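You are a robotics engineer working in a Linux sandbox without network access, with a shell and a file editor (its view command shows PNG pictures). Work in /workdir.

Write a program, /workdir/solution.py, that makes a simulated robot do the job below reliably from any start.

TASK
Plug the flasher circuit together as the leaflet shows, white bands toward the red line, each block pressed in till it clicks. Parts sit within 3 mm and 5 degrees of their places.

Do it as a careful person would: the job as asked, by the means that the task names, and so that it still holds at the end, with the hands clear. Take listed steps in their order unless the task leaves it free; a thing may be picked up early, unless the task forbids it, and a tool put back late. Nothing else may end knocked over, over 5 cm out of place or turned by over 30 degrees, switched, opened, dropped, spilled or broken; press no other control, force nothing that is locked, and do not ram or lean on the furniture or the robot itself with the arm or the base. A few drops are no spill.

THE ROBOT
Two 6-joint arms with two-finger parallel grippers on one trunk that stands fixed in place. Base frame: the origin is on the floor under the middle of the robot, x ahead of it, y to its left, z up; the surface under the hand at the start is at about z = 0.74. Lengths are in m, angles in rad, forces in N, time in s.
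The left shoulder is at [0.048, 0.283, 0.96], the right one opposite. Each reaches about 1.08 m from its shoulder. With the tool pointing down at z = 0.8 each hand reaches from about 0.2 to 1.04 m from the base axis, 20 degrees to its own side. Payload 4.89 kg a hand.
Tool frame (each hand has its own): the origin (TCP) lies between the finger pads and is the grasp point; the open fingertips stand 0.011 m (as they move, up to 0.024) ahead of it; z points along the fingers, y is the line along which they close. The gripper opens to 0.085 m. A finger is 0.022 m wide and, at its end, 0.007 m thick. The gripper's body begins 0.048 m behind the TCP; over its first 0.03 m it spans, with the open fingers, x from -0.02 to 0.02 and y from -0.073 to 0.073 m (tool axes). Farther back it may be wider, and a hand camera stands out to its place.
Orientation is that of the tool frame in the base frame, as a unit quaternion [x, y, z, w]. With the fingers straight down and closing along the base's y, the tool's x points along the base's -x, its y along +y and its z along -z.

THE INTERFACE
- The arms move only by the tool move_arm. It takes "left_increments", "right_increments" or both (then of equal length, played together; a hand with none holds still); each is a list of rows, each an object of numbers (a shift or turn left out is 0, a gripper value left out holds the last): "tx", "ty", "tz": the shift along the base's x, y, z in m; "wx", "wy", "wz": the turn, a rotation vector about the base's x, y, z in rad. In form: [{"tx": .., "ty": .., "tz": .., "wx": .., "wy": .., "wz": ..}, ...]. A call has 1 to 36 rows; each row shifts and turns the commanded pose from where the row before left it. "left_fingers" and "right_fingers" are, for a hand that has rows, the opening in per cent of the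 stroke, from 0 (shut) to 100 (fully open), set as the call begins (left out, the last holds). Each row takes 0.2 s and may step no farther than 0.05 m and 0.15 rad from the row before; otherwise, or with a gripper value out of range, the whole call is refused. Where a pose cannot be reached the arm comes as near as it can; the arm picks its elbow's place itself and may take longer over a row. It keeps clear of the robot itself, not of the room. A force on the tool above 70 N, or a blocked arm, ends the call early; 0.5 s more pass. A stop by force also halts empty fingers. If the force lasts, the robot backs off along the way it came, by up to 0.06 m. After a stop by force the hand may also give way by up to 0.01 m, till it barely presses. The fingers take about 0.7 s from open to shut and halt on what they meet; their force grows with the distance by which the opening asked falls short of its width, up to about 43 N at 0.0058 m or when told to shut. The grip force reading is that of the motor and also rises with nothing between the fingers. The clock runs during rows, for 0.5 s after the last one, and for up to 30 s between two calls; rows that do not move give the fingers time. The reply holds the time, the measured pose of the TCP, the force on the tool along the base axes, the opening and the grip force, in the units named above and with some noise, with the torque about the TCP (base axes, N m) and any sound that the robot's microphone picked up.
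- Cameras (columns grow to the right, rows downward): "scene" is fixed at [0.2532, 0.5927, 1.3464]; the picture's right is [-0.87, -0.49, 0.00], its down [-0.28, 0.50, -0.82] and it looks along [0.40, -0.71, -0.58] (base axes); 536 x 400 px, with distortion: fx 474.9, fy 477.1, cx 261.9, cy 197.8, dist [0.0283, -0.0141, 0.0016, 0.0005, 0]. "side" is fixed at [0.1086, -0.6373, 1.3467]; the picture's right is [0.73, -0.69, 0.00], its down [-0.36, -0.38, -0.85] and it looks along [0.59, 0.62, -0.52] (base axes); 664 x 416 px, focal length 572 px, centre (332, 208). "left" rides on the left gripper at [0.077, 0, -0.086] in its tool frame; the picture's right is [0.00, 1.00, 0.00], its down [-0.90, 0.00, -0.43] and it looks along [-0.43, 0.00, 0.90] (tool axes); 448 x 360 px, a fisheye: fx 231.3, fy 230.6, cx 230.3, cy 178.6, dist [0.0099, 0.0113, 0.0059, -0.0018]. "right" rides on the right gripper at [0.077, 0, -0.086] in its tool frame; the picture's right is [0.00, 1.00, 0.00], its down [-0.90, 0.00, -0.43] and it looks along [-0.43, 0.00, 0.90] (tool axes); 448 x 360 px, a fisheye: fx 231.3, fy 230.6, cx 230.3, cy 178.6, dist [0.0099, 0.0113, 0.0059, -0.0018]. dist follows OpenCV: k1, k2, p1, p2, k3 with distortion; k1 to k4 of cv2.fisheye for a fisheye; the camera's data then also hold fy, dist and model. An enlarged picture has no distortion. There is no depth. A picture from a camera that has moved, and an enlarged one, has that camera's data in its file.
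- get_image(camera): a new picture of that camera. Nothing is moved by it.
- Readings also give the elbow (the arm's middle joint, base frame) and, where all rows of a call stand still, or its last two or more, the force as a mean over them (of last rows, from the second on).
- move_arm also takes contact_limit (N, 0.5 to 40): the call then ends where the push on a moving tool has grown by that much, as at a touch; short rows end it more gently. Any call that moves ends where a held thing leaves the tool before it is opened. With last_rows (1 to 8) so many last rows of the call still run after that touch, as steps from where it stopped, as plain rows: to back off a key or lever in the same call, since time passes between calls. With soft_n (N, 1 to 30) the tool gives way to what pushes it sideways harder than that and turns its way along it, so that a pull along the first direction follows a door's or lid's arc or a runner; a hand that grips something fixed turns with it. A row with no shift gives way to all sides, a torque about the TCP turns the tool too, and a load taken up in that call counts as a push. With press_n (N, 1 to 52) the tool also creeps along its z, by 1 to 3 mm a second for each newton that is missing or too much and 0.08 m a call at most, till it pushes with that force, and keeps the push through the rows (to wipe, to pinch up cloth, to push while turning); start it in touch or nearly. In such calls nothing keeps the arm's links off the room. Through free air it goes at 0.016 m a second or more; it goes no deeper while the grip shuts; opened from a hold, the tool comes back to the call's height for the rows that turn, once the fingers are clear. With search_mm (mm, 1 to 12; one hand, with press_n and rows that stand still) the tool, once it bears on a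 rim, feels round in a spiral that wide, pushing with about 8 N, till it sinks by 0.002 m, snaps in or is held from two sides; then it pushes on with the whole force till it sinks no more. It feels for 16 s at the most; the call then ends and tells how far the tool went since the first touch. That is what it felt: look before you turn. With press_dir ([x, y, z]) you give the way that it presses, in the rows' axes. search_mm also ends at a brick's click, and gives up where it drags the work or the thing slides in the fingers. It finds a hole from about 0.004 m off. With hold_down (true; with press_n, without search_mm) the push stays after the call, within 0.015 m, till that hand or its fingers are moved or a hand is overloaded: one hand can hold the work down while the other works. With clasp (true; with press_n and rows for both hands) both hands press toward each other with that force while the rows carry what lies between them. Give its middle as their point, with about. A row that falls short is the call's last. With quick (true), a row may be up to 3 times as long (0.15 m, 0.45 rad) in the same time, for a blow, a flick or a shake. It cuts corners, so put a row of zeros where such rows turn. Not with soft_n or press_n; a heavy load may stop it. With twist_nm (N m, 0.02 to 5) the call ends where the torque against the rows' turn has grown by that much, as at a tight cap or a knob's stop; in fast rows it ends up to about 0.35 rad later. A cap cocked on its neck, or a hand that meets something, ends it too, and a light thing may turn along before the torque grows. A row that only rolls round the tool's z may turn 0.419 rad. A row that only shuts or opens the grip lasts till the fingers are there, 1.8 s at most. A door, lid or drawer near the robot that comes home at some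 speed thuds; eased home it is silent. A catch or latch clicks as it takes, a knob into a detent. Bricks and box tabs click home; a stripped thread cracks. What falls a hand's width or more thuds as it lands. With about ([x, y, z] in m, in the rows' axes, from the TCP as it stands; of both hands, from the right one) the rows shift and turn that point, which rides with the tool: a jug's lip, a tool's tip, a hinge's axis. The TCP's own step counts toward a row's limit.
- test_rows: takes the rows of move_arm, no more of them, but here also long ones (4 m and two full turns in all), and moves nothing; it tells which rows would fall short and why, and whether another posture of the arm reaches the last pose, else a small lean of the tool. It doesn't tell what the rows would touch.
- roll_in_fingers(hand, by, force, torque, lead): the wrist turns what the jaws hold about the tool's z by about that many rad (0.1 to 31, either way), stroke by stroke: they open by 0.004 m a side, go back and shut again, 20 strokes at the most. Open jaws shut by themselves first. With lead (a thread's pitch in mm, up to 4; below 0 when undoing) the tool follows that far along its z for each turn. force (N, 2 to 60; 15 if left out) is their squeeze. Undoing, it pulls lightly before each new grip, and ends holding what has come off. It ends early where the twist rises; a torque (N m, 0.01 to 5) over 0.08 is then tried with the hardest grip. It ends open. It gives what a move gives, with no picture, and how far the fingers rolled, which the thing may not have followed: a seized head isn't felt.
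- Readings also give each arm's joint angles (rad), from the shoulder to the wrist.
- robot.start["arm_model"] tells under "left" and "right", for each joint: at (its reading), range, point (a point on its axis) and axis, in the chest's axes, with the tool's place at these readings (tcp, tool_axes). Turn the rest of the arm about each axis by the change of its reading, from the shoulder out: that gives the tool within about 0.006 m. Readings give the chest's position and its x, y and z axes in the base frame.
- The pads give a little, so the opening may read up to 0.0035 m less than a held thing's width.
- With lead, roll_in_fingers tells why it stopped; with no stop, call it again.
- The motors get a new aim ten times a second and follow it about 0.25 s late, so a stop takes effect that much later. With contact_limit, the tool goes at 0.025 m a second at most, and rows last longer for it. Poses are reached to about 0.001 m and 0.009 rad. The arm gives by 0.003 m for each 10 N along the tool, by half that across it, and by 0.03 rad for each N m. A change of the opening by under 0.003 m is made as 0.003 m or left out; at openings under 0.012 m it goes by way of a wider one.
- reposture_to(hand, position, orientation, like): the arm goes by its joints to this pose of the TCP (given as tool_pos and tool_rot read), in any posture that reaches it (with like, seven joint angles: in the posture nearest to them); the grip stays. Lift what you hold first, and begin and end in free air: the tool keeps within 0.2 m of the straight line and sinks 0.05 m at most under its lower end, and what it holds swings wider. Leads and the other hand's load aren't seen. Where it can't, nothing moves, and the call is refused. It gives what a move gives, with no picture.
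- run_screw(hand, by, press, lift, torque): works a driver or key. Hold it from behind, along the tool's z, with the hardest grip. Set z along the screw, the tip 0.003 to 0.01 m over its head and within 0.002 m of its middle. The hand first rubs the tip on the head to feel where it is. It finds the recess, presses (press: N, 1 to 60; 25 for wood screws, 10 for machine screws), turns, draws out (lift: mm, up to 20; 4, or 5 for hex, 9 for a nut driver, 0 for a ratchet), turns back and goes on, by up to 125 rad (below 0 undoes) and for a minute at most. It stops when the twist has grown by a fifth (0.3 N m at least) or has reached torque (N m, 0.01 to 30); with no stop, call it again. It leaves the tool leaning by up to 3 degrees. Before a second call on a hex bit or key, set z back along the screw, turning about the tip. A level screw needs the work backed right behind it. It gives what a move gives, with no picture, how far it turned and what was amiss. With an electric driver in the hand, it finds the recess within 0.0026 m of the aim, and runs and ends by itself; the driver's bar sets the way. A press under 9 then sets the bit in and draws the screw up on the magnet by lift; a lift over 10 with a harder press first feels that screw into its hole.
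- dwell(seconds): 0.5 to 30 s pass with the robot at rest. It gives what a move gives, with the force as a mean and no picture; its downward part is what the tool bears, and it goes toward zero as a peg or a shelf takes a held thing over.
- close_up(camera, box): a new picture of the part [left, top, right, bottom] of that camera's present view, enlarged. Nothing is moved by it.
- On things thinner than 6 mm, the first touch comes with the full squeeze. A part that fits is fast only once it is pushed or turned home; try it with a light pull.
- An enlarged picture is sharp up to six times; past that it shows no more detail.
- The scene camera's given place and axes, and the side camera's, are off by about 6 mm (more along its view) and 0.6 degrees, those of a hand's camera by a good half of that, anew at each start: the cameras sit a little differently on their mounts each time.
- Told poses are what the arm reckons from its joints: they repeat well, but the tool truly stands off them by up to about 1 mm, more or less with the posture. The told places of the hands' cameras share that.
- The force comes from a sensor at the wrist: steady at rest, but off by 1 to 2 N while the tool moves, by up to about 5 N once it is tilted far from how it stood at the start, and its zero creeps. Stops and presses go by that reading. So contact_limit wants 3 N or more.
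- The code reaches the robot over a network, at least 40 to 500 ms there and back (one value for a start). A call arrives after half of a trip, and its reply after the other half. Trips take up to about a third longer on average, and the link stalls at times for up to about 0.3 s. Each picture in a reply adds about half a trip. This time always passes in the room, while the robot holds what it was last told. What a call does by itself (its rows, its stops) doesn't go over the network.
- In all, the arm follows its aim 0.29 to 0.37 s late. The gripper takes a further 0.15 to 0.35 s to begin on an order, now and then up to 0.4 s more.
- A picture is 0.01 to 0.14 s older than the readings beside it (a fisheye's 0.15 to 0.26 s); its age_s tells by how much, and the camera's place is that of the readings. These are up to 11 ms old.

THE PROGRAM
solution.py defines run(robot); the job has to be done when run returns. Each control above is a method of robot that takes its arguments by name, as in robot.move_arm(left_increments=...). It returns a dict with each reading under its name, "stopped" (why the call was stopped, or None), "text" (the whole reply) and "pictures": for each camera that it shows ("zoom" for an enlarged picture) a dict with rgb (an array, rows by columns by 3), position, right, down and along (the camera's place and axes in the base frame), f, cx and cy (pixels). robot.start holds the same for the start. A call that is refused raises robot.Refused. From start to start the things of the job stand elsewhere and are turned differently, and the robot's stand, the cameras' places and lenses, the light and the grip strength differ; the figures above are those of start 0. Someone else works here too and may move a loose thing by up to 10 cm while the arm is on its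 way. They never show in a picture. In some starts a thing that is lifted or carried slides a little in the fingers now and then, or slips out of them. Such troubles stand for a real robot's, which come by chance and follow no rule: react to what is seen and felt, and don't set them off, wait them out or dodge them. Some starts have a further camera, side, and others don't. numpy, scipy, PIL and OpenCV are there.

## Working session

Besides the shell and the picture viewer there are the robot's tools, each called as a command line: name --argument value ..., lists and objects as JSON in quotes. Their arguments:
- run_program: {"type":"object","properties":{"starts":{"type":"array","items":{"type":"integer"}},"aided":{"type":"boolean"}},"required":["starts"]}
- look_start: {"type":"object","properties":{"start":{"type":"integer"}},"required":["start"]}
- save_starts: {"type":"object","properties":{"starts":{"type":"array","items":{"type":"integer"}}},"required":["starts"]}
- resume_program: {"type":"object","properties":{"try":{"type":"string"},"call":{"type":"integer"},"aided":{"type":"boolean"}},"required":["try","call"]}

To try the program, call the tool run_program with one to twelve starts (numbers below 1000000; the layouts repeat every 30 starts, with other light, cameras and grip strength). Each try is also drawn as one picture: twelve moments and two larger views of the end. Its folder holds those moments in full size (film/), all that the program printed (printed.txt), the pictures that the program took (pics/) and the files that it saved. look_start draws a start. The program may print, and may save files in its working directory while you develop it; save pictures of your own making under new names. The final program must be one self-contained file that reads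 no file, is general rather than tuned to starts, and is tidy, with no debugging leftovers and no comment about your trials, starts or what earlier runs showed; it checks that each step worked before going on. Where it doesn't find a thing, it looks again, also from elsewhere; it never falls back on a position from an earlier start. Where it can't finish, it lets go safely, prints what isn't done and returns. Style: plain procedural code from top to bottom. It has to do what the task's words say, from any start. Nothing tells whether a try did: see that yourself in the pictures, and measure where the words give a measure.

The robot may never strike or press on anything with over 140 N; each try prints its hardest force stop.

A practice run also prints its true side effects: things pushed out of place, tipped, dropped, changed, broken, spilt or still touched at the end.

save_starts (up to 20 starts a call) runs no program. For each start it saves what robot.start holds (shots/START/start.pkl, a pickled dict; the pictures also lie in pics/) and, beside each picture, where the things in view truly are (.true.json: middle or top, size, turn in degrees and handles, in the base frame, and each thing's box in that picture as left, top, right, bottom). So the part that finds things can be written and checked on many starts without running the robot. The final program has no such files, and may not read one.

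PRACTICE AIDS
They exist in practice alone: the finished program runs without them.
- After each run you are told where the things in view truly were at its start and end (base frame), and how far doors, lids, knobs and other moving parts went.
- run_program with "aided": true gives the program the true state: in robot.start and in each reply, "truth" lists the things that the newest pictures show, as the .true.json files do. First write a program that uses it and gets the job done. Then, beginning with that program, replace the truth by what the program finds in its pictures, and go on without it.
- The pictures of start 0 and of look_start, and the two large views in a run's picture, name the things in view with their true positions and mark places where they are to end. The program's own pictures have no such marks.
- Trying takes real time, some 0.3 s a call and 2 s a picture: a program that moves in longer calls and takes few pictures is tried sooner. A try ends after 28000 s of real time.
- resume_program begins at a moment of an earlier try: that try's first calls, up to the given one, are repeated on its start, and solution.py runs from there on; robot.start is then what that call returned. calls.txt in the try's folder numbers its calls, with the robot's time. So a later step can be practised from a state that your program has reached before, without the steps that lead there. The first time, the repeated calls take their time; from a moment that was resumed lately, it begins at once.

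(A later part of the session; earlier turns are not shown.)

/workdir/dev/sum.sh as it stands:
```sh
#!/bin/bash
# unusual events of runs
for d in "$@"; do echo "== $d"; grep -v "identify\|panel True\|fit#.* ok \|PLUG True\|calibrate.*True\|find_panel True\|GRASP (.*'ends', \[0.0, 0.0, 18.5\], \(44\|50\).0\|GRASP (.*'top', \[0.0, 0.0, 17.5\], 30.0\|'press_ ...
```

run_program --starts '[90,91,92,95,96,97,98,100,103,105,106,107]'

```text
start 90: the program ran to its end; ended at 1181 s after 574 calls; force stops 0; side effects: none; picture: runs/019_start90/film.png
truly, at the start (base frame, m): plug-in panel middle [0.674, 0.02, 0.759], turned -90.0 degrees; blue resistor block middle [0.523, 0.074, 0.749], turned 178.0 degrees; capacitor block middle [0.75, 0.201, 0.749], turned -102.0 degrees; lamp block middle [0.504, -0.04, 0.749], turned 4.0 degrees; transistor block middle [0.509, 0.193, 0.749], turned -139.0 degrees; yellow resistor block middle [0.816, 0.221, 0.749], turned -53.0 degrees; yellow resistor block middle [0.592, -0.148, 0.765], turned -73.0 degrees; transistor block middle [0.656, -0.362, 0.749], turned 108.0 degrees; lamp block middle [0.763, -0.158, 0.749], turned 16.0 degrees; capacitor block middle [0.763, -0.248, 0.749], turned 113.0 degrees; blue resistor block middle [0.536, -0.22, 0.749], turned -23.0 degrees; purple resistor block middle [0.612, -0.282, 0.765], turned -90.0 degrees; block holder middle [0.647, -0.23, 0.748], turned -90.0 degrees; purple resistor block middle [0.682, 0.25, 0.765], turned -90.0 degrees; block holder middle [0.647, 0.25, 0.748], turned -90.0 degrees; solder spool middle [0.657, -0.615, 0.755], turned -90.0 degrees
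truly, at the end (base frame, m): plug-in panel middle [0.674, 0.02, 0.759], turned -90.0 degrees; blue resistor block middle [0.734, -0.01, 0.773], turned 90.0 degrees; capacitor block middle [0.654, -0.038, 0.774], turned -90.0 degrees; lamp block middle [0.688, -0.07, 0.775], turned -90.0 degrees; transistor block middle [0.616, -0.069, 0.773], turned -90.0 degrees; yellow resistor block middle [0.734, 0.11, 0.773], turned 90.0 degrees; yellow resistor block middle [0.734, -0.07, 0.773], turned -90.0 degrees; transistor block middle [0.616, 0.111, 0.773], turned -90.0 degrees; lamp block middle [0.688, 0.11, 0.775], turned -90.0 degrees; capacitor block middle [0.654, 0.078, 0.774], turned 90.0 degrees; blue resistor block middle [0.734, 0.05, 0.773], turned -90.0 degrees; yellow test lead middle [0.555, 0.585, 0.743]; yellow banana plug middle [0.65, 0.559, 0.746], turned -90.0 degrees; solder spool middle [0.657, -0.615, 0.755], turned -90.0 degrees; yellow banana plug middle [0.65, 0.611, 0.746], turned -90.0 degrees; purple resistor block middle [0.612, -0.282, 0.765], turned -90.0 degrees
All blocks are plugged in.
real 1582 cpu 194 calls 574 {'get_image': 121, 'move_arm': 1015, 'close_up': 155}

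start 91: the program ran to its end; ended at 1183 s after 631 calls; force stops 0; side effects: none; picture: runs/019_start91/film.png
truly, at the start (base frame, m): plug-in panel middle [0.634, -0.002, 0.759], turned -88.0 degrees; blue resistor block middle [0.467, 0.192, 0.749], turned -89.0 degrees; capacitor block middle [0.464, 0.282, 0.749], turned -24.0 degrees; lamp block middle [0.72, 0.192, 0.749], turned 172.0 degrees; transistor block middle [0.495, 0.34, 0.749], turned 168.0 degrees; yellow resistor block middle [0.802, 0.307, 0.749], turned -85.0 degrees; yellow resistor block middle [0.757, -0.359, 0.749], turned -112.0 degrees; transistor block middle [0.721, -0.221, 0.749], turned 67.0 degrees; lamp block middle [0.448, -0.015, 0.749], turned 127.0 degrees; capacitor block middle [0.531, -0.324, 0.749], turned 34.0 degrees; blue resistor block middle [0.783, -0.285, 0.749], turned -10.0 degrees; purple resistor block middle [0.632, 0.25, 0.765], turned -90.0 degrees; block holder middle [0.597, 0.25, 0.748], turned -90.0 degrees; purple resistor block middle [0.562, -0.282, 0.765], turned -90.0 degrees; block holder middle [0.597, -0.23, 0.748], turned -90.0 degrees; yellow banana plug middle [0.6, 0.559, 0.746], turned -90.0 degrees
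truly, at the end (base frame, m): plug-in panel middle [0.632, -0.003, 0.759], turned -88.0 degrees; blue resistor block middle [0.693, -0.031, 0.773], turned 92.0 degrees; capacitor block middle [0.614, -0.061, 0.774], turned -88.0 degrees; lamp block middle [0.649, -0.092, 0.775], turned -88.0 degrees; transistor block middle [0.577, -0.094, 0.773], turned -88.0 degrees; yellow resistor block middle [0.689, 0.089, 0.773], turned -88.0 degrees; yellow resistor block middle [0.695, -0.09, 0.773], turned -88.0 degrees; transistor block middle [0.571, 0.085, 0.773], turned -88.0 degrees; lamp block middle [0.643, 0.088, 0.775], turned -88.0 degrees; capacitor block middle [0.61, 0.055, 0.774], turned 92.0 degrees; blue resistor block middle [0.691, 0.029, 0.773], turned -88.0 degrees; yellow test lead middle [0.505, 0.585, 0.743]; yellow banana plug middle [0.6, 0.559, 0.746], turned -90.0 degrees; solder spool middle [0.607, -0.615, 0.755], turned -90.0 degrees; yellow banana plug middle [0.6, 0.611, 0.746], turned -90.0 degrees; purple resistor block middle [0.562, -0.282, 0.765], turned -90.0 degrees
All blocks are plugged in.
real 1558 cpu 143 calls 631 {'get_image': 100, 'move_arm': 1060, 'close_up': 154}

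start 92: the program ran to its end; ended at 1016 s after 564 calls; force stops 0; side effects: none; picture: runs/019_start92/film.png
truly, at the start (base frame, m): plug-in panel middle [0.671, -0.006, 0.759], turned -90.0 degrees; blue resistor block middle [0.496, 0.269, 0.749], turned 93.0 degrees; capacitor block middle [0.637, 0.426, 0.749], turned -122.0 degrees; lamp block middle [0.742, 0.382, 0.749], turned -8.0 degrees; transistor block middle [0.56, 0.403, 0.749], turned -121.0 degrees; yellow resistor block middle [0.51, 0.193, 0.749], turned 141.0 degrees; yellow resistor block middle [0.521, -0.053, 0.749], turned -26.0 degrees; transistor block middle [0.743, -0.319, 0.749], turned -94.0 degrees; lamp block middle [0.613, -0.339, 0.749], turned 106.0 degrees; capacitor block middle [0.797, -0.236, 0.749], turned -110.0 degrees; blue resistor block middle [0.508, -0.178, 0.749], turned -3.0 degrees; purple resistor block middle [0.612, -0.282, 0.765], turned -90.0 degrees; purple resistor block middle [0.682, 0.25, 0.765], turned -90.0 degrees; block holder middle [0.647, 0.25, 0.748], turned -90.0 degrees; block holder middle [0.647, -0.23, 0.748], turned -90.0 degrees; yellow banana plug middle [0.65, 0.559, 0.746], turned -90.0 degrees
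truly, at the end (base frame, m): plug-in panel middle [0.669, -0.007, 0.759], turned -90.0 degrees; blue resistor block middle [0.729, -0.037, 0.773], turned 90.0 degrees; capacitor block middle [0.649, -0.065, 0.774], turned -90.0 degrees; lamp block middle [0.683, -0.097, 0.775], turned -90.0 degrees; transistor block middle [0.611, -0.097, 0.773], turned -90.0 degrees; yellow resistor block middle [0.729, -0.097, 0.773], turned 91.0 degrees; yellow resistor block middle [0.729, 0.083, 0.773], turned 90.0 degrees; transistor block middle [0.611, 0.083, 0.773], turned -90.0 degrees; lamp block middle [0.683, 0.083, 0.775], turned -90.0 degrees; capacitor block middle [0.649, 0.051, 0.774], turned 90.0 degrees; blue resistor block middle [0.729, 0.023, 0.773], turned -90.0 degrees; yellow test lead middle [0.555, 0.585, 0.743]; yellow banana plug middle [0.65, 0.559, 0.746], turned -90.0 degrees; solder spool middle [0.657, -0.615, 0.755], turned -90.0 degrees; yellow banana plug middle [0.65, 0.611, 0.746], turned -90.0 degrees; purple resistor block middle [0.612, -0.282, 0.765], turned -90.0 degrees
All blocks are plugged in.
real 1395 cpu 127 calls 564 {'get_image': 89, 'move_arm': 939, 'close_up': 142}

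start 95: the program ran to its end; ended at 1153 s after 595 calls; force stops 0; side effects: none; picture: runs/019_start95/film.png
truly, at the start (base frame, m): plug-in panel middle [0.667, -0.04, 0.759], turned -90.0 degrees; blue resistor block middle [0.517, 0.127, 0.749], turned -73.0 degrees; capacitor block middle [0.535, 0.27, 0.749], turned 14.0 degrees; lamp block middle [0.508, 0.045, 0.749], turned 16.0 degrees; transistor block middle [0.564, 0.348, 0.749], turned 88.0 degrees; yellow resistor block middle [0.493, -0.033, 0.749], turned -75.0 degrees; yellow resistor block middle [0.503, -0.214, 0.749], turned 180.0 degrees; transistor block middle [0.572, -0.413, 0.749], turned 88.0 degrees; lamp block middle [0.699, -0.378, 0.749], turned 30.0 degrees; capacitor block middle [0.51, -0.293, 0.749], turned 145.0 degrees; blue resistor block middle [0.845, -0.335, 0.749], turned -159.0 degrees; purple resistor block middle [0.612, -0.332, 0.765], turned -90.0 degrees; block holder middle [0.647, -0.28, 0.748], turned -90.0 degrees; purple resistor block middle [0.682, 0.2, 0.765], turned -90.0 degrees; block holder middle [0.647, 0.2, 0.748], turned -90.0 degrees; yellow banana plug middle [0.65, 0.509, 0.746], turned -90.0 degrees
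truly, at the end (base frame, m): plug-in panel middle [0.665, -0.041, 0.759], turned -90.0 degrees; blue resistor block middle [0.725, -0.071, 0.773], turned 90.0 degrees; capacitor block middle [0.645, -0.099, 0.774], turned 90.0 degrees; lamp block middle [0.679, -0.131, 0.775], turned -90.0 degrees; transistor block middle [0.607, -0.131, 0.773], turned -90.0 degrees; yellow resistor block middle [0.725, -0.131, 0.773], turned -90.0 degrees; yellow resistor block middle [0.724, 0.049, 0.773], turned -90.0 degrees; transistor block middle [0.606, 0.049, 0.773], turned -90.0 degrees; lamp block middle [0.678, 0.049, 0.775], turned -90.0 degrees; capacitor block middle [0.645, 0.017, 0.774], turned 90.0 degrees; blue resistor block middle [0.725, -0.011, 0.773], turned -89.0 degrees; yellow test lead middle [0.555, 0.535, 0.743]; yellow banana plug middle [0.65, 0.509, 0.746], turned -90.0 degrees; purple resistor block middle [0.612, -0.332, 0.765], turned -90.0 degrees; yellow banana plug middle [0.65, 0.561, 0.746], turned -90.0 degrees; solder spool middle [0.657, -0.665, 0.755], turned -90.0 degrees
All blocks are plugged in.
real 1457 cpu 95 calls 595 {'get_image': 77, 'move_arm': 1040, 'close_up': 161}

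start 96: the program ran to its end; ended at 1121 s after 546 calls; force stops 0; side effects: none; picture: runs/019_start96/film.png
truly, at the start (base frame, m): plug-in panel middle [0.684, -0.045, 0.759], turned -94.0 degrees; blue resistor block middle [0.499, 0.023, 0.749], turned -44.0 degrees; capacitor block middle [0.498, 0.304, 0.749], turned 70.0 degrees; lamp block middle [0.511, 0.137, 0.749], turned 107.0 degrees; transistor block middle [0.781, 0.241, 0.749], turned -69.0 degrees; yellow resistor block middle [0.794, 0.308, 0.749], turned -156.0 degrees; yellow resistor block middle [0.518, -0.072, 0.749], turned -124.0 degrees; transistor block middle [0.518, -0.21, 0.749], turned -26.0 degrees; lamp block middle [0.511, -0.141, 0.749], turned -140.0 degrees; capacitor block middle [0.642, -0.397, 0.749], turned -113.0 degrees; blue resistor block middle [0.78, -0.292, 0.749], turned 60.0 degrees; purple resistor block middle [0.682, 0.2, 0.765], turned -90.0 degrees; block holder middle [0.647, 0.2, 0.748], turned -90.0 degrees; purple resistor block middle [0.612, -0.332, 0.765], turned -90.0 degrees; block holder middle [0.647, -0.28, 0.748], turned -90.0 degrees; yellow banana plug middle [0.65, 0.509, 0.746], turned -90.0 degrees
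truly, at the end (base frame, m): plug-in panel middle [0.683, -0.046, 0.759], turned -94.0 degrees; blue resistor block middle [0.741, -0.08, 0.773], turned 85.0 degrees; capacitor block middle [0.659, -0.102, 0.774], turned 85.0 degrees; lamp block middle [0.691, -0.136, 0.775], turned -95.0 degrees; transistor block middle [0.619, -0.131, 0.773], turned -95.0 degrees; yellow resistor block middle [0.737, -0.14, 0.773], turned 86.0 degrees; yellow resistor block middle [0.75, 0.04, 0.773], turned -95.0 degrees; transistor block middle [0.632, 0.048, 0.773], turned -95.0 degrees; lamp block middle [0.704, 0.043, 0.775], turned -95.0 degrees; capacitor block middle [0.668, 0.014, 0.774], turned -94.0 degrees; blue resistor block middle [0.745, -0.02, 0.773], turned -94.0 degrees; yellow test lead middle [0.555, 0.535, 0.743]; yellow banana plug middle [0.65, 0.509, 0.746], turned -90.0 degrees; purple resistor block middle [0.612, -0.332, 0.765], turned -90.0 degrees; yellow banana plug middle [0.65, 0.561, 0.746], turned -90.0 degrees; solder spool middle [0.657, -0.665, 0.755], turned -90.0 degrees
All blocks are plugged in.
real 1399 cpu 83 calls 546 {'get_image': 80, 'move_arm': 993, 'close_up': 163}

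start 97: the program ran to its end; ended at 1252 s after 670 calls; force stops 0; side effects: none; picture: runs/019_start97/film.png
truly, at the start (base frame, m): plug-in panel middle [0.568, -0.009, 0.759], turned -10.0 degrees; blue resistor block middle [0.468, 0.22, 0.749], turned -11.0 degrees; capacitor block middle [0.473, 0.161, 0.749], turned -68.0 degrees; lamp block middle [0.509, 0.41, 0.749], turned 23.0 degrees; transistor block middle [0.721, 0.176, 0.749], turned -32.0 degrees; yellow resistor block middle [0.662, 0.388, 0.749], turned 137.0 degrees; yellow resistor block middle [0.729, -0.17, 0.749], turned -4.0 degrees; transistor block middle [0.714, -0.305, 0.749], turned 47.0 degrees; lamp block middle [0.681, -0.223, 0.749], turned 102.0 degrees; capacitor block middle [0.493, -0.253, 0.749], turned 84.0 degrees; blue resistor block middle [0.783, -0.277, 0.749], turned 114.0 degrees; purple resistor block middle [0.562, -0.282, 0.765], turned -90.0 degrees; block holder middle [0.597, -0.23, 0.748], turned -90.0 degrees; purple resistor block middle [0.632, 0.25, 0.765], turned -90.0 degrees; block holder middle [0.597, 0.25, 0.748], turned -90.0 degrees; solder spool middle [0.607, -0.615, 0.755], turned -90.0 degrees
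truly, at the end (base frame, m): plug-in panel middle [0.566, -0.01, 0.759], turned -10.0 degrees; blue resistor block middle [0.606, 0.044, 0.773], turned 170.0 degrees; capacitor block middle [0.62, -0.04, 0.774], turned -10.0 degrees; lamp block middle [0.657, -0.012, 0.775], turned -10.0 degrees; transistor block middle [0.645, -0.082, 0.773], turned -9.0 degrees; yellow resistor block middle [0.665, 0.034, 0.773], turned 171.0 degrees; yellow resistor block middle [0.487, 0.064, 0.773], turned -11.0 degrees; transistor block middle [0.467, -0.052, 0.773], turned -9.0 degrees; lamp block middle [0.48, 0.019, 0.775], turned -10.0 degrees; capacitor block middle [0.505, -0.02, 0.774], turned 170.0 degrees; blue resistor block middle [0.547, 0.054, 0.773], turned -10.0 degrees; yellow test lead middle [0.505, 0.585, 0.743]; yellow banana plug middle [0.6, 0.559, 0.746], turned -90.0 degrees; solder spool middle [0.607, -0.615, 0.755], turned -90.0 degrees; yellow banana plug middle [0.6, 0.611, 0.746], turned -90.0 degrees; purple resistor block middle [0.562, -0.282, 0.765], turned -90.0 degrees
All blocks are plugged in.
real 1622 cpu 108 calls 670 {'get_image': 81, 'move_arm': 1181, 'close_up': 163}

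start 98: the program ran to its end; ended at 1269 s after 605 calls; force stops 0; side effects: none; picture: runs/019_start98/film.png
truly, at the start (base frame, m): plug-in panel middle [0.623, 0.101, 0.759], turned -89.0 degrees; blue resistor block middle [0.445, 0.408, 0.749], turned -168.0 degrees; capacitor block middle [0.728, 0.276, 0.749], turned -77.0 degrees; lamp block middle [0.605, 0.458, 0.749], turned 147.0 degrees; transistor block middle [0.455, 0.168, 0.749], turned -37.0 degrees; yellow resistor block middle [0.478, 0.291, 0.749], turned 119.0 degrees; yellow resistor block middle [0.477, -0.203, 0.749], turned 29.0 degrees; transistor block middle [0.47, -0.131, 0.749], turned 112.0 degrees; lamp block middle [0.625, -0.234, 0.749], turned -10.0 degrees; capacitor block middle [0.716, -0.212, 0.749], turned 59.0 degrees; blue resistor block middle [0.73, -0.145, 0.749], turned 55.0 degrees; purple resistor block middle [0.632, 0.35, 0.765], turned -90.0 degrees; leaflet middle [0.871, 0.151, 0.873], turned -91.0 degrees; block holder middle [0.597, 0.35, 0.748], turned -90.0 degrees; purple resistor block middle [0.562, -0.182, 0.765], turned -90.0 degrees; block holder middle [0.597, -0.13, 0.748], turned -90.0 degrees
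truly, at the end (base frame, m): plug-in panel middle [0.622, 0.101, 0.759], turned -89.0 degrees; blue resistor block middle [0.682, 0.071, 0.773], turned 91.0 degrees; capacitor block middle [0.603, 0.042, 0.774], turned -89.0 degrees; lamp block middle [0.637, 0.011, 0.775], turned -89.0 degrees; transistor block middle [0.565, 0.01, 0.773], turned -89.0 degrees; yellow resistor block middle [0.683, 0.011, 0.773], turned 91.0 degrees; yellow resistor block middle [0.681, 0.191, 0.773], turned -89.0 degrees; transistor block middle [0.563, 0.19, 0.773], turned -89.0 degrees; lamp block middle [0.635, 0.191, 0.775], turned -89.0 degrees; capacitor block middle [0.601, 0.158, 0.774], turned 91.0 degrees; blue resistor block middle [0.681, 0.131, 0.773], turned -89.0 degrees; stepper motor box middle [0.527, -0.605, 0.764], turned -86.0 degrees; solder spool middle [0.607, -0.515, 0.755], turned -90.0 degrees; purple resistor block middle [0.632, 0.35, 0.765], turned -90.0 degrees; block holder middle [0.597, 0.35, 0.748], turned -90.0 degrees; jumper wire box middle [0.657, -0.605, 0.755], turned -86.0 degrees
All blocks are plugged in.
real 1588 cpu 99 calls 605 {'get_image': 87, 'move_arm': 1137, 'close_up': 174}

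start 100: the program ran to its end; ended at 1205 s after 581 calls; force stops 0; side effects: none; picture: runs/019_start100/film.png
truly, at the start (base frame, m): plug-in panel middle [0.617, 0.11, 0.759], turned -90.0 degrees; blue resistor block middle [0.502, 0.497, 0.749], turned 56.0 degrees; capacitor block middle [0.708, 0.382, 0.749], turned -45.0 degrees; lamp block middle [0.727, 0.283, 0.749], turned 157.0 degrees; transistor block middle [0.761, 0.464, 0.749], turned -80.0 degrees; yellow resistor block middle [0.458, 0.297, 0.749], turned 134.0 degrees; yellow resistor block middle [0.617, -0.236, 0.749], turned 117.0 degrees; transistor block middle [0.443, 0.184, 0.749], turned 100.0 degrees; lamp block middle [0.448, -0.015, 0.749], turned 115.0 degrees; capacitor block middle [0.461, 0.063, 0.749], turned 71.0 degrees; blue resistor block middle [0.457, -0.107, 0.749], turned -95.0 degrees; purple resistor block middle [0.632, 0.35, 0.765], turned -90.0 degrees; block holder middle [0.597, 0.35, 0.748], turned -90.0 degrees; purple resistor block middle [0.562, -0.182, 0.765], turned -90.0 degrees; block holder middle [0.597, -0.13, 0.748], turned -90.0 degrees; yellow banana plug middle [0.6, 0.659, 0.746], turned -90.0 degrees
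truly, at the end (base frame, m): plug-in panel middle [0.616, 0.11, 0.759], turned -90.0 degrees; blue resistor block middle [0.676, 0.08, 0.773], turned 90.0 degrees; capacitor block middle [0.596, 0.052, 0.774], turned -90.0 degrees; lamp block middle [0.63, 0.02, 0.775], turned -90.0 degrees; transistor block middle [0.558, 0.2, 0.773], turned -90.0 degrees; yellow resistor block middle [0.676, 0.02, 0.773], turned 90.0 degrees; yellow resistor block middle [0.676, 0.2, 0.773], turned -90.0 degrees; transistor block middle [0.558, 0.02, 0.773], turned -90.0 degrees; lamp block middle [0.63, 0.2, 0.775], turned -90.0 degrees; capacitor block middle [0.596, 0.168, 0.774], turned -90.0 degrees; blue resistor block middle [0.676, 0.14, 0.773], turned -90.0 degrees; stepper motor box middle [0.527, -0.605, 0.764], turned -86.0 degrees; solder spool middle [0.607, -0.515, 0.755], turned -90.0 degrees; purple resistor block middle [0.632, 0.35, 0.765], turned -90.0 degrees; block holder middle [0.597, 0.35, 0.748], turned -90.0 degrees; jumper wire box middle [0.657, -0.605, 0.755], turned -86.0 degrees
All blocks are plugged in.
real 1626 cpu 192 calls 581 {'get_image': 118, 'move_arm': 1022, 'close_up': 170}

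start 103: the program ran to its end; ended at 1227 s after 673 calls; force stops 0; side effects: none; picture: runs/019_start103/film.png
truly, at the start (base frame, m): plug-in panel middle [0.617, 0.06, 0.759], turned -90.0 degrees; blue resistor block middle [0.689, 0.246, 0.749], turned -115.0 degrees; capacitor block middle [0.823, 0.309, 0.749], turned 84.0 degrees; lamp block middle [0.578, 0.399, 0.749], turned -5.0 degrees; transistor block middle [0.681, 0.34, 0.749], turned -87.0 degrees; yellow resistor block middle [0.728, 0.31, 0.749], turned 177.0 degrees; yellow resistor block middle [0.443, -0.085, 0.749], turned -139.0 degrees; transistor block middle [0.52, -0.278, 0.749], turned -98.0 degrees; lamp block middle [0.474, -0.2, 0.749], turned 12.0 degrees; capacitor block middle [0.741, -0.223, 0.749], turned 121.0 degrees; blue resistor block middle [0.692, -0.125, 0.749], turned 112.0 degrees; purple resistor block middle [0.632, 0.3, 0.765], turned -90.0 degrees; block holder middle [0.597, 0.3, 0.748], turned -90.0 degrees; purple resistor block middle [0.562, -0.232, 0.765], turned -90.0 degrees; block holder middle [0.597, -0.18, 0.748], turned -90.0 degrees; leaflet middle [0.86, 0.055, 0.873], turned -87.0 degrees
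truly, at the end (base frame, m): plug-in panel middle [0.615, 0.06, 0.759], turned -90.0 degrees; blue resistor block middle [0.675, 0.03, 0.773], turned 91.0 degrees; capacitor block middle [0.596, 0.002, 0.774], turned -90.0 degrees; lamp block middle [0.63, -0.03, 0.775], turned -90.0 degrees; transistor block middle [0.558, -0.031, 0.773], turned -90.0 degrees; yellow resistor block middle [0.676, -0.03, 0.773], turned 90.0 degrees; yellow resistor block middle [0.675, 0.15, 0.773], turned -91.0 degrees; transistor block middle [0.557, 0.149, 0.773], turned -90.0 degrees; lamp block middle [0.629, 0.15, 0.775], turned -90.0 degrees; capacitor block middle [0.595, 0.118, 0.774], turned 89.0 degrees; blue resistor block middle [0.675, 0.09, 0.773], turned 90.0 degrees; solder spool middle [0.607, -0.565, 0.755], turned -90.0 degrees; stepper motor box middle [0.527, -0.655, 0.764], turned -86.0 degrees; yellow test lead middle [0.505, 0.635, 0.743]; yellow banana plug middle [0.6, 0.609, 0.746], turned -90.0 degrees; purple resistor block middle [0.632, 0.3, 0.765], turned -90.0 degrees
All blocks are plugged in.
real 1604 cpu 136 calls 673 {'get_image': 84, 'move_arm': 1120, 'close_up': 157}

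start 105: the program ran to its end; ended at 1411 s after 605 calls; force stops 0; side effects: none; picture: runs/019_start105/film.png
truly, at the start (base frame, m): plug-in panel middle [0.73, -0.081, 0.759], turned -93.0 degrees; blue resistor block middle [0.558, 0.286, 0.749], turned 39.0 degrees; capacitor block middle [0.831, 0.32, 0.749], turned 1.0 degrees; lamp block middle [0.56, 0.134, 0.749], turned 10.0 degrees; transistor block middle [0.894, 0.181, 0.749], turned 5.0 degrees; yellow resistor block middle [0.653, 0.284, 0.749], turned -163.0 degrees; yellow resistor block middle [0.732, -0.441, 0.749], turned 9.0 degrees; transistor block middle [0.816, -0.338, 0.749], turned -35.0 degrees; lamp block middle [0.581, -0.296, 0.749], turned -53.0 degrees; capacitor block middle [0.816, -0.265, 0.749], turned 68.0 degrees; blue resistor block middle [0.548, -0.121, 0.749], turned 164.0 degrees; purple resistor block middle [0.732, 0.15, 0.765], turned -90.0 degrees; purple resistor block middle [0.662, -0.382, 0.765], turned -90.0 degrees; block holder middle [0.697, 0.15, 0.748], turned -90.0 degrees; block holder middle [0.697, -0.33, 0.748], turned -90.0 degrees; yellow banana plug middle [0.7, 0.459, 0.746], turned -90.0 degrees
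truly, at the end (base frame, m): plug-in panel middle [0.729, -0.082, 0.759], turned -93.0 degrees; blue resistor block middle [0.788, -0.115, 0.773], turned 87.0 degrees; capacitor block middle [0.706, -0.139, 0.774], turned 87.0 degrees; lamp block middle [0.738, -0.172, 0.775], turned -94.0 degrees; transistor block middle [0.667, -0.169, 0.773], turned -94.0 degrees; yellow resistor block middle [0.784, -0.175, 0.773], turned 87.0 degrees; yellow resistor block middle [0.794, 0.005, 0.773], turned -93.0 degrees; transistor block middle [0.676, 0.011, 0.773], turned -93.0 degrees; lamp block middle [0.748, 0.007, 0.775], turned -93.0 degrees; capacitor block middle [0.712, -0.023, 0.774], turned -94.0 degrees; blue resistor block middle [0.791, -0.055, 0.773], turned -93.0 degrees; yellow test lead middle [0.605, 0.485, 0.743]; purple resistor block middle [0.662, -0.382, 0.765], turned -90.0 degrees; yellow banana plug middle [0.7, 0.459, 0.746], turned -90.0 degrees; block holder middle [0.697, -0.33, 0.748], turned -90.0 degrees; solder spool middle [0.707, -0.715, 0.755], turned -90.0 degrees
All blocks are plugged in.
real 1707 cpu 143 calls 605 {'get_image': 136, 'move_arm': 1160, 'close_up': 188}

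start 106: the program ran to its end; ended at 1069 s after 563 calls; force stops 0; side effects: none; picture: runs/019_start106/film.png
truly, at the start (base frame, m): plug-in panel middle [0.681, -0.04, 0.759], turned -94.0 degrees; blue resistor block middle [0.51, 0.199, 0.749], turned -81.0 degrees; capacitor block middle [0.584, 0.361, 0.749], turned -89.0 degrees; lamp block middle [0.523, 0.002, 0.749], turned 78.0 degrees; transistor block middle [0.506, 0.113, 0.749], turned 13.0 degrees; yellow resistor block middle [0.491, -0.102, 0.749], turned -94.0 degrees; yellow resistor block middle [0.519, -0.214, 0.749], turned 151.0 degrees; transistor block middle [0.634, -0.409, 0.749], turned 76.0 degrees; lamp block middle [0.535, -0.309, 0.749], turned 90.0 degrees; capacitor block middle [0.761, -0.242, 0.749], turned 53.0 degrees; blue resistor block middle [0.809, -0.312, 0.749], turned 64.0 degrees; purple resistor block middle [0.612, -0.332, 0.765], turned -90.0 degrees; block holder middle [0.647, -0.28, 0.748], turned -90.0 degrees; purple resistor block middle [0.682, 0.2, 0.765], turned -90.0 degrees; block holder middle [0.647, 0.2, 0.748], turned -90.0 degrees; solder spool middle [0.657, -0.665, 0.755], turned -90.0 degrees
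truly, at the end (base frame, m): plug-in panel middle [0.681, -0.04, 0.759], turned -94.0 degrees; blue resistor block middle [0.739, -0.075, 0.773], turned 86.0 degrees; capacitor block middle [0.657, -0.096, 0.774], turned 86.0 degrees; lamp block middle [0.689, -0.131, 0.775], turned -94.0 degrees; transistor block middle [0.617, -0.126, 0.773], turned -95.0 degrees; yellow resistor block middle [0.748, 0.045, 0.773], turned -94.0 degrees; yellow resistor block middle [0.734, -0.134, 0.773], turned -94.0 degrees; transistor block middle [0.63, 0.054, 0.773], turned -94.0 degrees; lamp block middle [0.702, 0.049, 0.775], turned -95.0 degrees; capacitor block middle [0.666, 0.019, 0.774], turned -95.0 degrees; blue resistor block middle [0.743, -0.015, 0.773], turned -94.0 degrees; yellow test lead middle [0.554, 0.535, 0.743]; yellow banana plug middle [0.65, 0.509, 0.746], turned -90.0 degrees; purple resistor block middle [0.612, -0.332, 0.765], turned -90.0 degrees; yellow banana plug middle [0.65, 0.561, 0.746], turned -90.0 degrees; solder spool middle [0.657, -0.665, 0.755], turned -90.0 degrees
All blocks are plugged in.
real 1404 cpu 90 calls 563 {'get_image': 75, 'move_arm': 981, 'close_up': 158}

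start 107: the program ran to its end; ended at 1374 s after 725 calls; force stops 0; side effects: none; picture: runs/019_start107/film.png
truly, at the start (base frame, m): plug-in panel middle [0.667, -0.04, 0.759], turned -90.0 degrees; blue resistor block middle [0.771, 0.164, 0.749], turned -21.0 degrees; capacitor block middle [0.717, 0.323, 0.749], turned -114.0 degrees; lamp block middle [0.845, 0.282, 0.749], turned -171.0 degrees; transistor block middle [0.501, 0.107, 0.749], turned 163.0 degrees; yellow resistor block middle [0.519, 0.28, 0.749], turned 55.0 degrees; yellow resistor block middle [0.521, -0.262, 0.749], turned 137.0 degrees; transistor block middle [0.6, -0.404, 0.749], turned 94.0 degrees; lamp block middle [0.763, -0.313, 0.749], turned -126.0 degrees; capacitor block middle [0.774, -0.378, 0.749], turned -175.0 degrees; blue resistor block middle [0.491, -0.127, 0.749], turned -63.0 degrees; purple resistor block middle [0.682, 0.2, 0.765], turned -90.0 degrees; block holder middle [0.647, 0.2, 0.748], turned -90.0 degrees; purple resistor block middle [0.612, -0.332, 0.765], turned -90.0 degrees; block holder middle [0.647, -0.28, 0.748], turned -90.0 degrees
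truly, at the end (base frame, m): plug-in panel middle [0.667, -0.04, 0.759], turned -90.0 degrees; blue resistor block middle [0.727, -0.01, 0.773], turned -90.0 degrees; capacitor block middle [0.647, -0.098, 0.774], turned -90.0 degrees; lamp block middle [0.681, -0.13, 0.775], turned -90.0 degrees; transistor block middle [0.609, -0.131, 0.773], turned -90.0 degrees; yellow resistor block middle [0.727, -0.13, 0.773], turned 90.0 degrees; yellow resistor block middle [0.726, 0.05, 0.773], turned -90.0 degrees; transistor block middle [0.608, 0.049, 0.773], turned -90.0 degrees; lamp block middle [0.68, 0.05, 0.775], turned -90.0 degrees; capacitor block middle [0.646, 0.018, 0.774], turned -90.0 degrees; blue resistor block middle [0.727, -0.07, 0.773], turned -90.0 degrees; yellow test lead middle [0.555, 0.535, 0.743]; yellow banana plug middle [0.65, 0.509, 0.746], turned -90.0 degrees; purple resistor block middle [0.612, -0.332, 0.765], turned -90.0 degrees; yellow banana plug middle [0.65, 0.561, 0.746], turned -90.0 degrees; solder spool middle [0.657, -0.665, 0.755], turned -90.0 degrees
All blocks are plugged in.
real 1749 cpu 148 calls 725 {'get_image': 112, 'move_arm': 1231, 'close_up': 170}
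```

```bash
cd /workdir; cp -r src src_019; W=150 dev/sum.sh runs/019_start* | grep -v "contact_limit': 8.0}\|search_mm.*snap\|'contact_limit': 3.0\|press_n': 5.0"; grep -c " free " runs/019*/trace.txt | tr '\n' ' '
```

```text
== runs/019_start100
[74 131] survey 2 12 0.397 ('775.0, 78.0, 741.0', 0.0)
[277 525]  fit#53 pick_up lamp right NO [-54.59, 0.0, 0.0, 0.0, 0.03] [-55.0, -55.0] d [4.0, -1.4, 2.9] [-0.0, -0.0, -0.0]
[277 525] PICK_UP False [0.0281, 0.046] [[-0.8, -0.1, -0.1], [-0.2, 0.2, 0.1]]
[338 648]  fit#63 examine lamp left NO [-33.34, 0.0, 0.0, 0.0, 0.03] [-75.0, -81.0] [431.0, -1.0, 757.0] up [1.0, -0.0, 0.0] sh 0.00 [0, 0]
[338 648]  fit#64 free lamp left NO [-3.66, 2.47, 0.06, 0.0, 0.64] [-24.0, -25.0] [450.0, 27.0, 777.0] up [0.79, -0.21, -0.58] sh 0.06 [0, 0]
[338 648]  fit#65 examine lamp left NO [-29.82, 2.25, 0.04, 0.0, 0.64] [-79.0, -80.0] [456.0, 19.0, 757.0] up [-1.0, 0.0, -0.0] sh 0.00 [0, 0]
[340 648] INSPECT None lamp [447.6, -14.0, 750.0]
== runs/019_start103
[75 119] survey 2 11 0.397 ('764.0, 48.0, 740.0', 3.0)
[80 134] GRASP None
[80 134] DRAG [12.7, -5.6, 0.0] [0.0, 0.0, -1.0]
[95 166] GRASP None
[95 166] DRAG [12.2, -18.0, 0.0] [0.0, 0.0, -1.0]
[166 297]   move right {} [0.6175, 0.0469, 0.8704] [2.4, 0.3, 1.1] 0.0 heard None stopped in row 27 (right hand): the held thing left the tool; the co
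[166 303]   TRAVEL False right [616.9, 47.4, 857.3] [617.5, 46.9, 870.4]
[166 303] HAND_OVER False [0.0456, 0.0] [[0.3, -0.1, 0.6], [2.4, 0.3, 1.1]]
[324 566] GRASP None
[324 566] DRAG [-1.7, 21.7, 0.0] [0.0, 0.0, -1.0]
[493 855] GRASP None
[493 855] DRAG [-30.8, 38.5, 0.0] [-0.39, 0.0, -0.92]
[563 1004] GRASP None
[563 1004] DRAG [32.5, 8.1, 0.0] [0.0, 0.0, -1.0]
== runs/019_start105
[71 151] survey 2 11 0.494 ('873.0, -117.0, 740.0', -2.0)
[170 377] GRASP None
[170 377] DRAG [-5.1, -12.9, 0.0] [0.0, 0.0, -1.0]
[237 528]  fit#42 pick_up yellow right NO [-27.94, 10.0, 0.15, 0.0, 0.04] [-7.0, -17.0] d [-3.5, 0.1, -0.1] [-0.4, 0.3, 0.1]
[237 528] PICK_UP False [0.046, 0.0439] [[0.3, 0.2, 0.6], [-0.5, 0.3, 1.6]]
[242 540]  fit#43 examine yellow right NO [-5.9, 0.54, 0.01, 0.0, 0.75] [-29.0, -32.0] [731.0, -469.0, 756.0] up [-1.0, -0.0, 0.0] sh 0.01 [0, 0]
[242 540]  fit#44 free yellow right NO [2.23, 2.35, 0.08, 0.0, 0.74] [-1.0, -3.0] [738.0, -467.0, 732.0] up [0.9, -0.05, -0.43] sh 0.08 [0, 0]
[242 540]  fit#45 examine yellow right NO [-8.99, 4.09, 0.1, 0.0, 0.59] [-32.0, -34.0] [710.0, -455.0, 756.0] up [-1.0, -0.0, -0.0] sh 0.03 [0, 0]
[243 540] INSPECT None yellow [722.8, -454.4, 748.9]
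[272 625] survey 2 9 0.494 ('873.0, -117.0, 740.0', -2.0)
== runs/019_start106
[74 126] survey 2 12 0.446 ('820.0, -24.0, 740.0', 0.0)
[253 477]  fit#46 measure_held yellow left NO [21.89, 30.5, 0.43, 0.8, -1.0] [22.0] hold [-1.2, 0.1, 18.8] [0.0, 0.1, 0.0]
[253 477] LINE_UP False [0.018, 0.0456] [[-0.5, -0.1, 0.0], [0.5, -0.3, 0.4]]
== runs/019_start107
[76 136] survey 2 11 0.447 ('815.0, -92.0, 741.0', 0.0)
[114 215] CLOSE_ON False [0.032, 0.0304] [[-0.8, 0.1, -0.2], [-0.4, 2.0, 0.5]]
[116 220] HAND_OVER False [0.032, 0.0304] [[-0.3, 0.5, -0.2], [0.1, 0.0, -0.2]]
[139 257] CLOSE_ON False [0.032, 0.0304] [[-0.1, 0.5, -0.2], [-0.1, 1.5, 1.0]]
[141 262] HAND_OVER False [0.032, 0.0304] [[-0.4, 0.2, -0.5], [-0.2, 0.1, 0.2]]
[147 276] PUT_DOWN None [0.042, 0.0304] [[-0.1, -0.1, -1.3], [0.2, -0.1, 0.0]]
[189 356]  fit#32 measure_held blue left NO [27.93, 31.52, 0.45, 0.96, -1.0] [28.0] hold [0.8, 0.1, 15.2] [-0.0, -0.5, 0.0]
[189 356] LINE_UP False [0.018, 0.046] [[0.2, -0.2, -0.2], [0.5, -0.2, 0.0]]
[383 696] survey 2 7 0.447 ('815.0, -96.0, 741.0', 0.0)
[434 779] survey 2 8 0.447 ('817.0, -92.0, 741.0', 0.0)
== runs/019_start90
[71 126] survey 2 12 0.446 ('821.0, -96.0, 741.0', 2.0)
[224 458]   move left {} [0.7033, 0.0914, 0.8709] [-1.4, 0.1, 2.1] 0.0 heard None stopped in row 16 (left hand): the held thing left the tool; the com
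[224 462]   TRAVEL False left [673.3, 32.9, 857.6] [703.3, 91.4, 870.9]
[224 462] HAND_OVER False [0.0, 0.0275] [[-1.4, 0.1, 2.1], [0.4, 0.0, 0.4]]
[426 846]  fit#75 pick_up capacitor left NO [-46.11, 0.0, 0.0, 0.0, 0.03] [-2.0, -65.0] d [-0.0, 0.8, -0.3] [-0.4, 0.1, 0.2]
[426 846] PICK_UP False [0.0436, 0.0455] [[0.1, 0.2, 0.0], [0.2, 0.6, 1.0]]
[431 856]  fit#76 examine capacitor left NO [-21.31, 7.87, 0.16, 0.0, -1.0] [-57.0, -57.0] [727.0, 213.0, 765.0] up [0.0, 0.0, 1.0] sh 0.02 [0, 0]
[431 856]  fit#77 free capacitor left NO [-11.83, 7.51, 0.16, 0.0, -1.0] [-26.0, -38.0] [729.0, 196.0, 748.0] up [0.22, -0.08, -0.97] sh 0.15 [0, 0]
[431 856]  fit#78 examine capacitor left NO [-29.18, 0.0, 0.0, 0.0, -1.0] [-59.0, -59.0] [734.0, 193.0, 765.0] up [0.0, 0.0, 1.0] sh 0.00 [0, 0]
[433 856] INSPECT None capacitor [747.0, 201.4, 748.9]
== runs/019_start91
[73 116] survey 2 12 0.398 ('770.0, 11.0, 740.0', -2.0)
[194 340]   move left {} [0.6333, 0.0118, 0.8706] [0.1, 0.3, 0.4] 0.0 heard None stopped in row 28 (left hand): the held thing left the tool; the comm
[194 346]   TRAVEL False left [633.2, 10.9, 856.7] [633.3, 11.8, 870.6]
[194 346] HAND_OVER False [0.0, 0.0281] [[0.1, 0.3, 0.4], [-0.3, 0.0, 0.1]]
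[358 646]  fit#61 pick_up lamp right NO [-53.91, 0.0, 0.0, 0.0, 0.04] [-54.0, -56.0] d [4.0, -1.5, -2.9] [180.0, -0.0, 0.0]
[358 646] PICK_UP False [0.0461, 0.0439] [[0.4, -0.7, 0.2], [-0.2, 0.0, 0.8]]
[364 659]  fit#62 examine lamp left NO [-34.4, 0.0, 0.0, 0.0, 0.03] [-75.0, -77.0] [424.0, 0.0, 756.0] up [1.0, 0.0, 0.0] sh 0.00 [0, 0]
[364 659]  fit#63 free lamp left NO [-12.19, 7.99, 0.17, -1.0, -1.0] [-47.0, -52.0] [410.0, 11.0, 804.0] up [-0.39, 0.11, -0.91] sh 0.00 [0, 0]
[364 659]  fit#64 examine lamp left NO [-33.89, 0.0, 0.0, 0.0, 0.03] [-74.0, -75.0] [436.0, -8.0, 756.0] up [1.0, 0.0, 0.0] sh 0.00 [0, 0]
[366 659] INSPECT None lamp [448.9, -14.2, 748.5]
[372 702] GRASP None
[372 702] DRAG [-17.8, -0.5, 0.0] [0.0, 0.0, -1.0]
[432 811] GRASP None
[432 811] DRAG [-4.1, -21.3, 0.0] [0.0, 0.0, -1.0]
== runs/019_start92
[74 118] survey 2 12 0.447 ('821.0, 34.0, 740.0', 0.0)
[221 375]  fit#42 pick_up yellow right NO [-38.44, 0.0, 0.0, 0.0, 0.02] [-36.0, -56.0] d [4.6, -0.2, 0.0] [-0.4, -2.0, -0.0]
[221 375] PICK_UP False [0.0455, 0.0437] [[0.0, 0.2, 0.8], [0.8, 0.6, -0.2]]
[226 383]  fit#43 examine yellow right NO [-19.44, 9.21, 0.14, 0.0, -1.0] [-40.0, -41.0] [528.0, -35.0, 764.0] up [0.0, -0.0, 1.0] sh 0.00 [0, 0]
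[226 383]  fit#44 free yellow right NO [-18.54, 3.22, 0.06, 0.0, -1.0] [-32.0, -33.0] [542.0, -31.0, 715.0] up [-0.22, -0.2, 0.95] sh 0.06 [0, 0]
[226 383]  fit#45 examine yellow right NO [-19.09, 1.09, 0.02, 0.0, -1.0] [-44.0, -44.0] [530.0, -33.0, 764.0] up [-0.0, -0.0, 1.0] sh 0.02 [0, 0]
[228 383] INSPECT None yellow [518.0, -51.2, 748.1]
[523 940] GRASP ('transistor', 'right', 'ends', [3.0, 0.0, 18.5], 50.0)
== runs/019_start95
[74 125] survey 2 12 0.446 ('822.0, -65.0, 739.0', -2.0)
[132 243] GRASP None
[132 243] DRAG [-24.0, -9.0, 0.0] [0.0, 0.0, -1.0]
[350 666] GRASP None
[350 666] DRAG [-11.5, -35.6, 0.0] [0.0, 0.0, -1.0]
== runs/019_start96
[71 136] survey 2 12 0.448 ('816.0, -45.0, 740.0', 0.0)
[368 740] GRASP ('capacitor', 'right', 'ends', [3.0, 0.0, 18.5], 44.0)
== runs/019_start97
[76 124] survey 2 12 0.396 ('778.0, 3.0, 740.0', 0.0)
[108 195]   move right {} [0.5936, 0.0211, 0.8705] [0.0, 0.9, -0.1] 0.0 heard None stopped in row 10 (right hand): the held thing left the tool; the c
[108 198]   TRAVEL False right [606.1, 43.5, 827.7] [593.6, 21.1, 870.5]
[108 198] LINE_UP False [0.0456, 0.0] [[-0.7, 0.0, -0.2], [0.0, 0.9, -0.1]]
[108 198] PLUG False []
[333 617] GRASP None
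[333 617] DRAG [23.4, 10.5, 0.0] [0.0, 0.0, -1.0]
[450 831] GRASP ('capacitor', 'left', 'ends', [3.0, 0.0, 18.5], 44.0)
[525 972]  fit#93 measure_held capacitor left NO [6.14, 30.17, 0.45, 0.42, -1.0] [6.0] hold [0.6, -0.1, 16.0] [0.0, 0.4, -0.0]
[525 972] LINE_UP False [0.0181, 0.0456] [[-0.5, 0.2, -0.3], [0.1, 0.9, -0.7]]
[535 995]  fit#95 measure_held capacitor left NO [13.88, 32.63, 0.49, 0.67, -1.0] [14.0] hold [1.3, -0.2, 14.6] [-0.0, 0.5, -0.0]
[535 995] LINE_UP False [0.0181, 0.0456] [[-0.9, 0.4, 0.0], [-0.1, 1.2, -0.7]]
== runs/019_start98
[74 144] survey 2 12 0.395 ('775.0, 149.0, 741.0', 0.0)
[253 519] CLOSE_ON False [0.0299, 0.032] [[2.1, -1.2, 0.2], [-1.7, 1.5, 0.0]]
[255 524] HAND_OVER False [0.0299, 0.032] [[0.8, 1.0, -0.5], [-1.5, 1.6, -0.1]]
[296 597] GRASP None
[296 597] DRAG [-7.0, 16.3, 0.0] [0.0, 0.0, -1.0]
[311 632] GRASP None
[311 632] DRAG [-2.8, -13.6, 0.0] [0.0, 0.0, -1.0]
runs/019_start100/trace.txt:2 runs/019_start103/trace.txt:0 runs/019_start105/trace.txt:1 runs/019_start106/trace.txt:0 runs/019_start107/trace.txt:0 runs/019_start90/trace.txt:2 runs/019_start91/trace.txt:1 runs/019_start92/trace.txt:1 runs/019_start95/trace.txt:0 runs/019_start96/trace.txt:0 runs/019_start97/trace.txt:0 runs/019_start98/trace.txt:0 
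```

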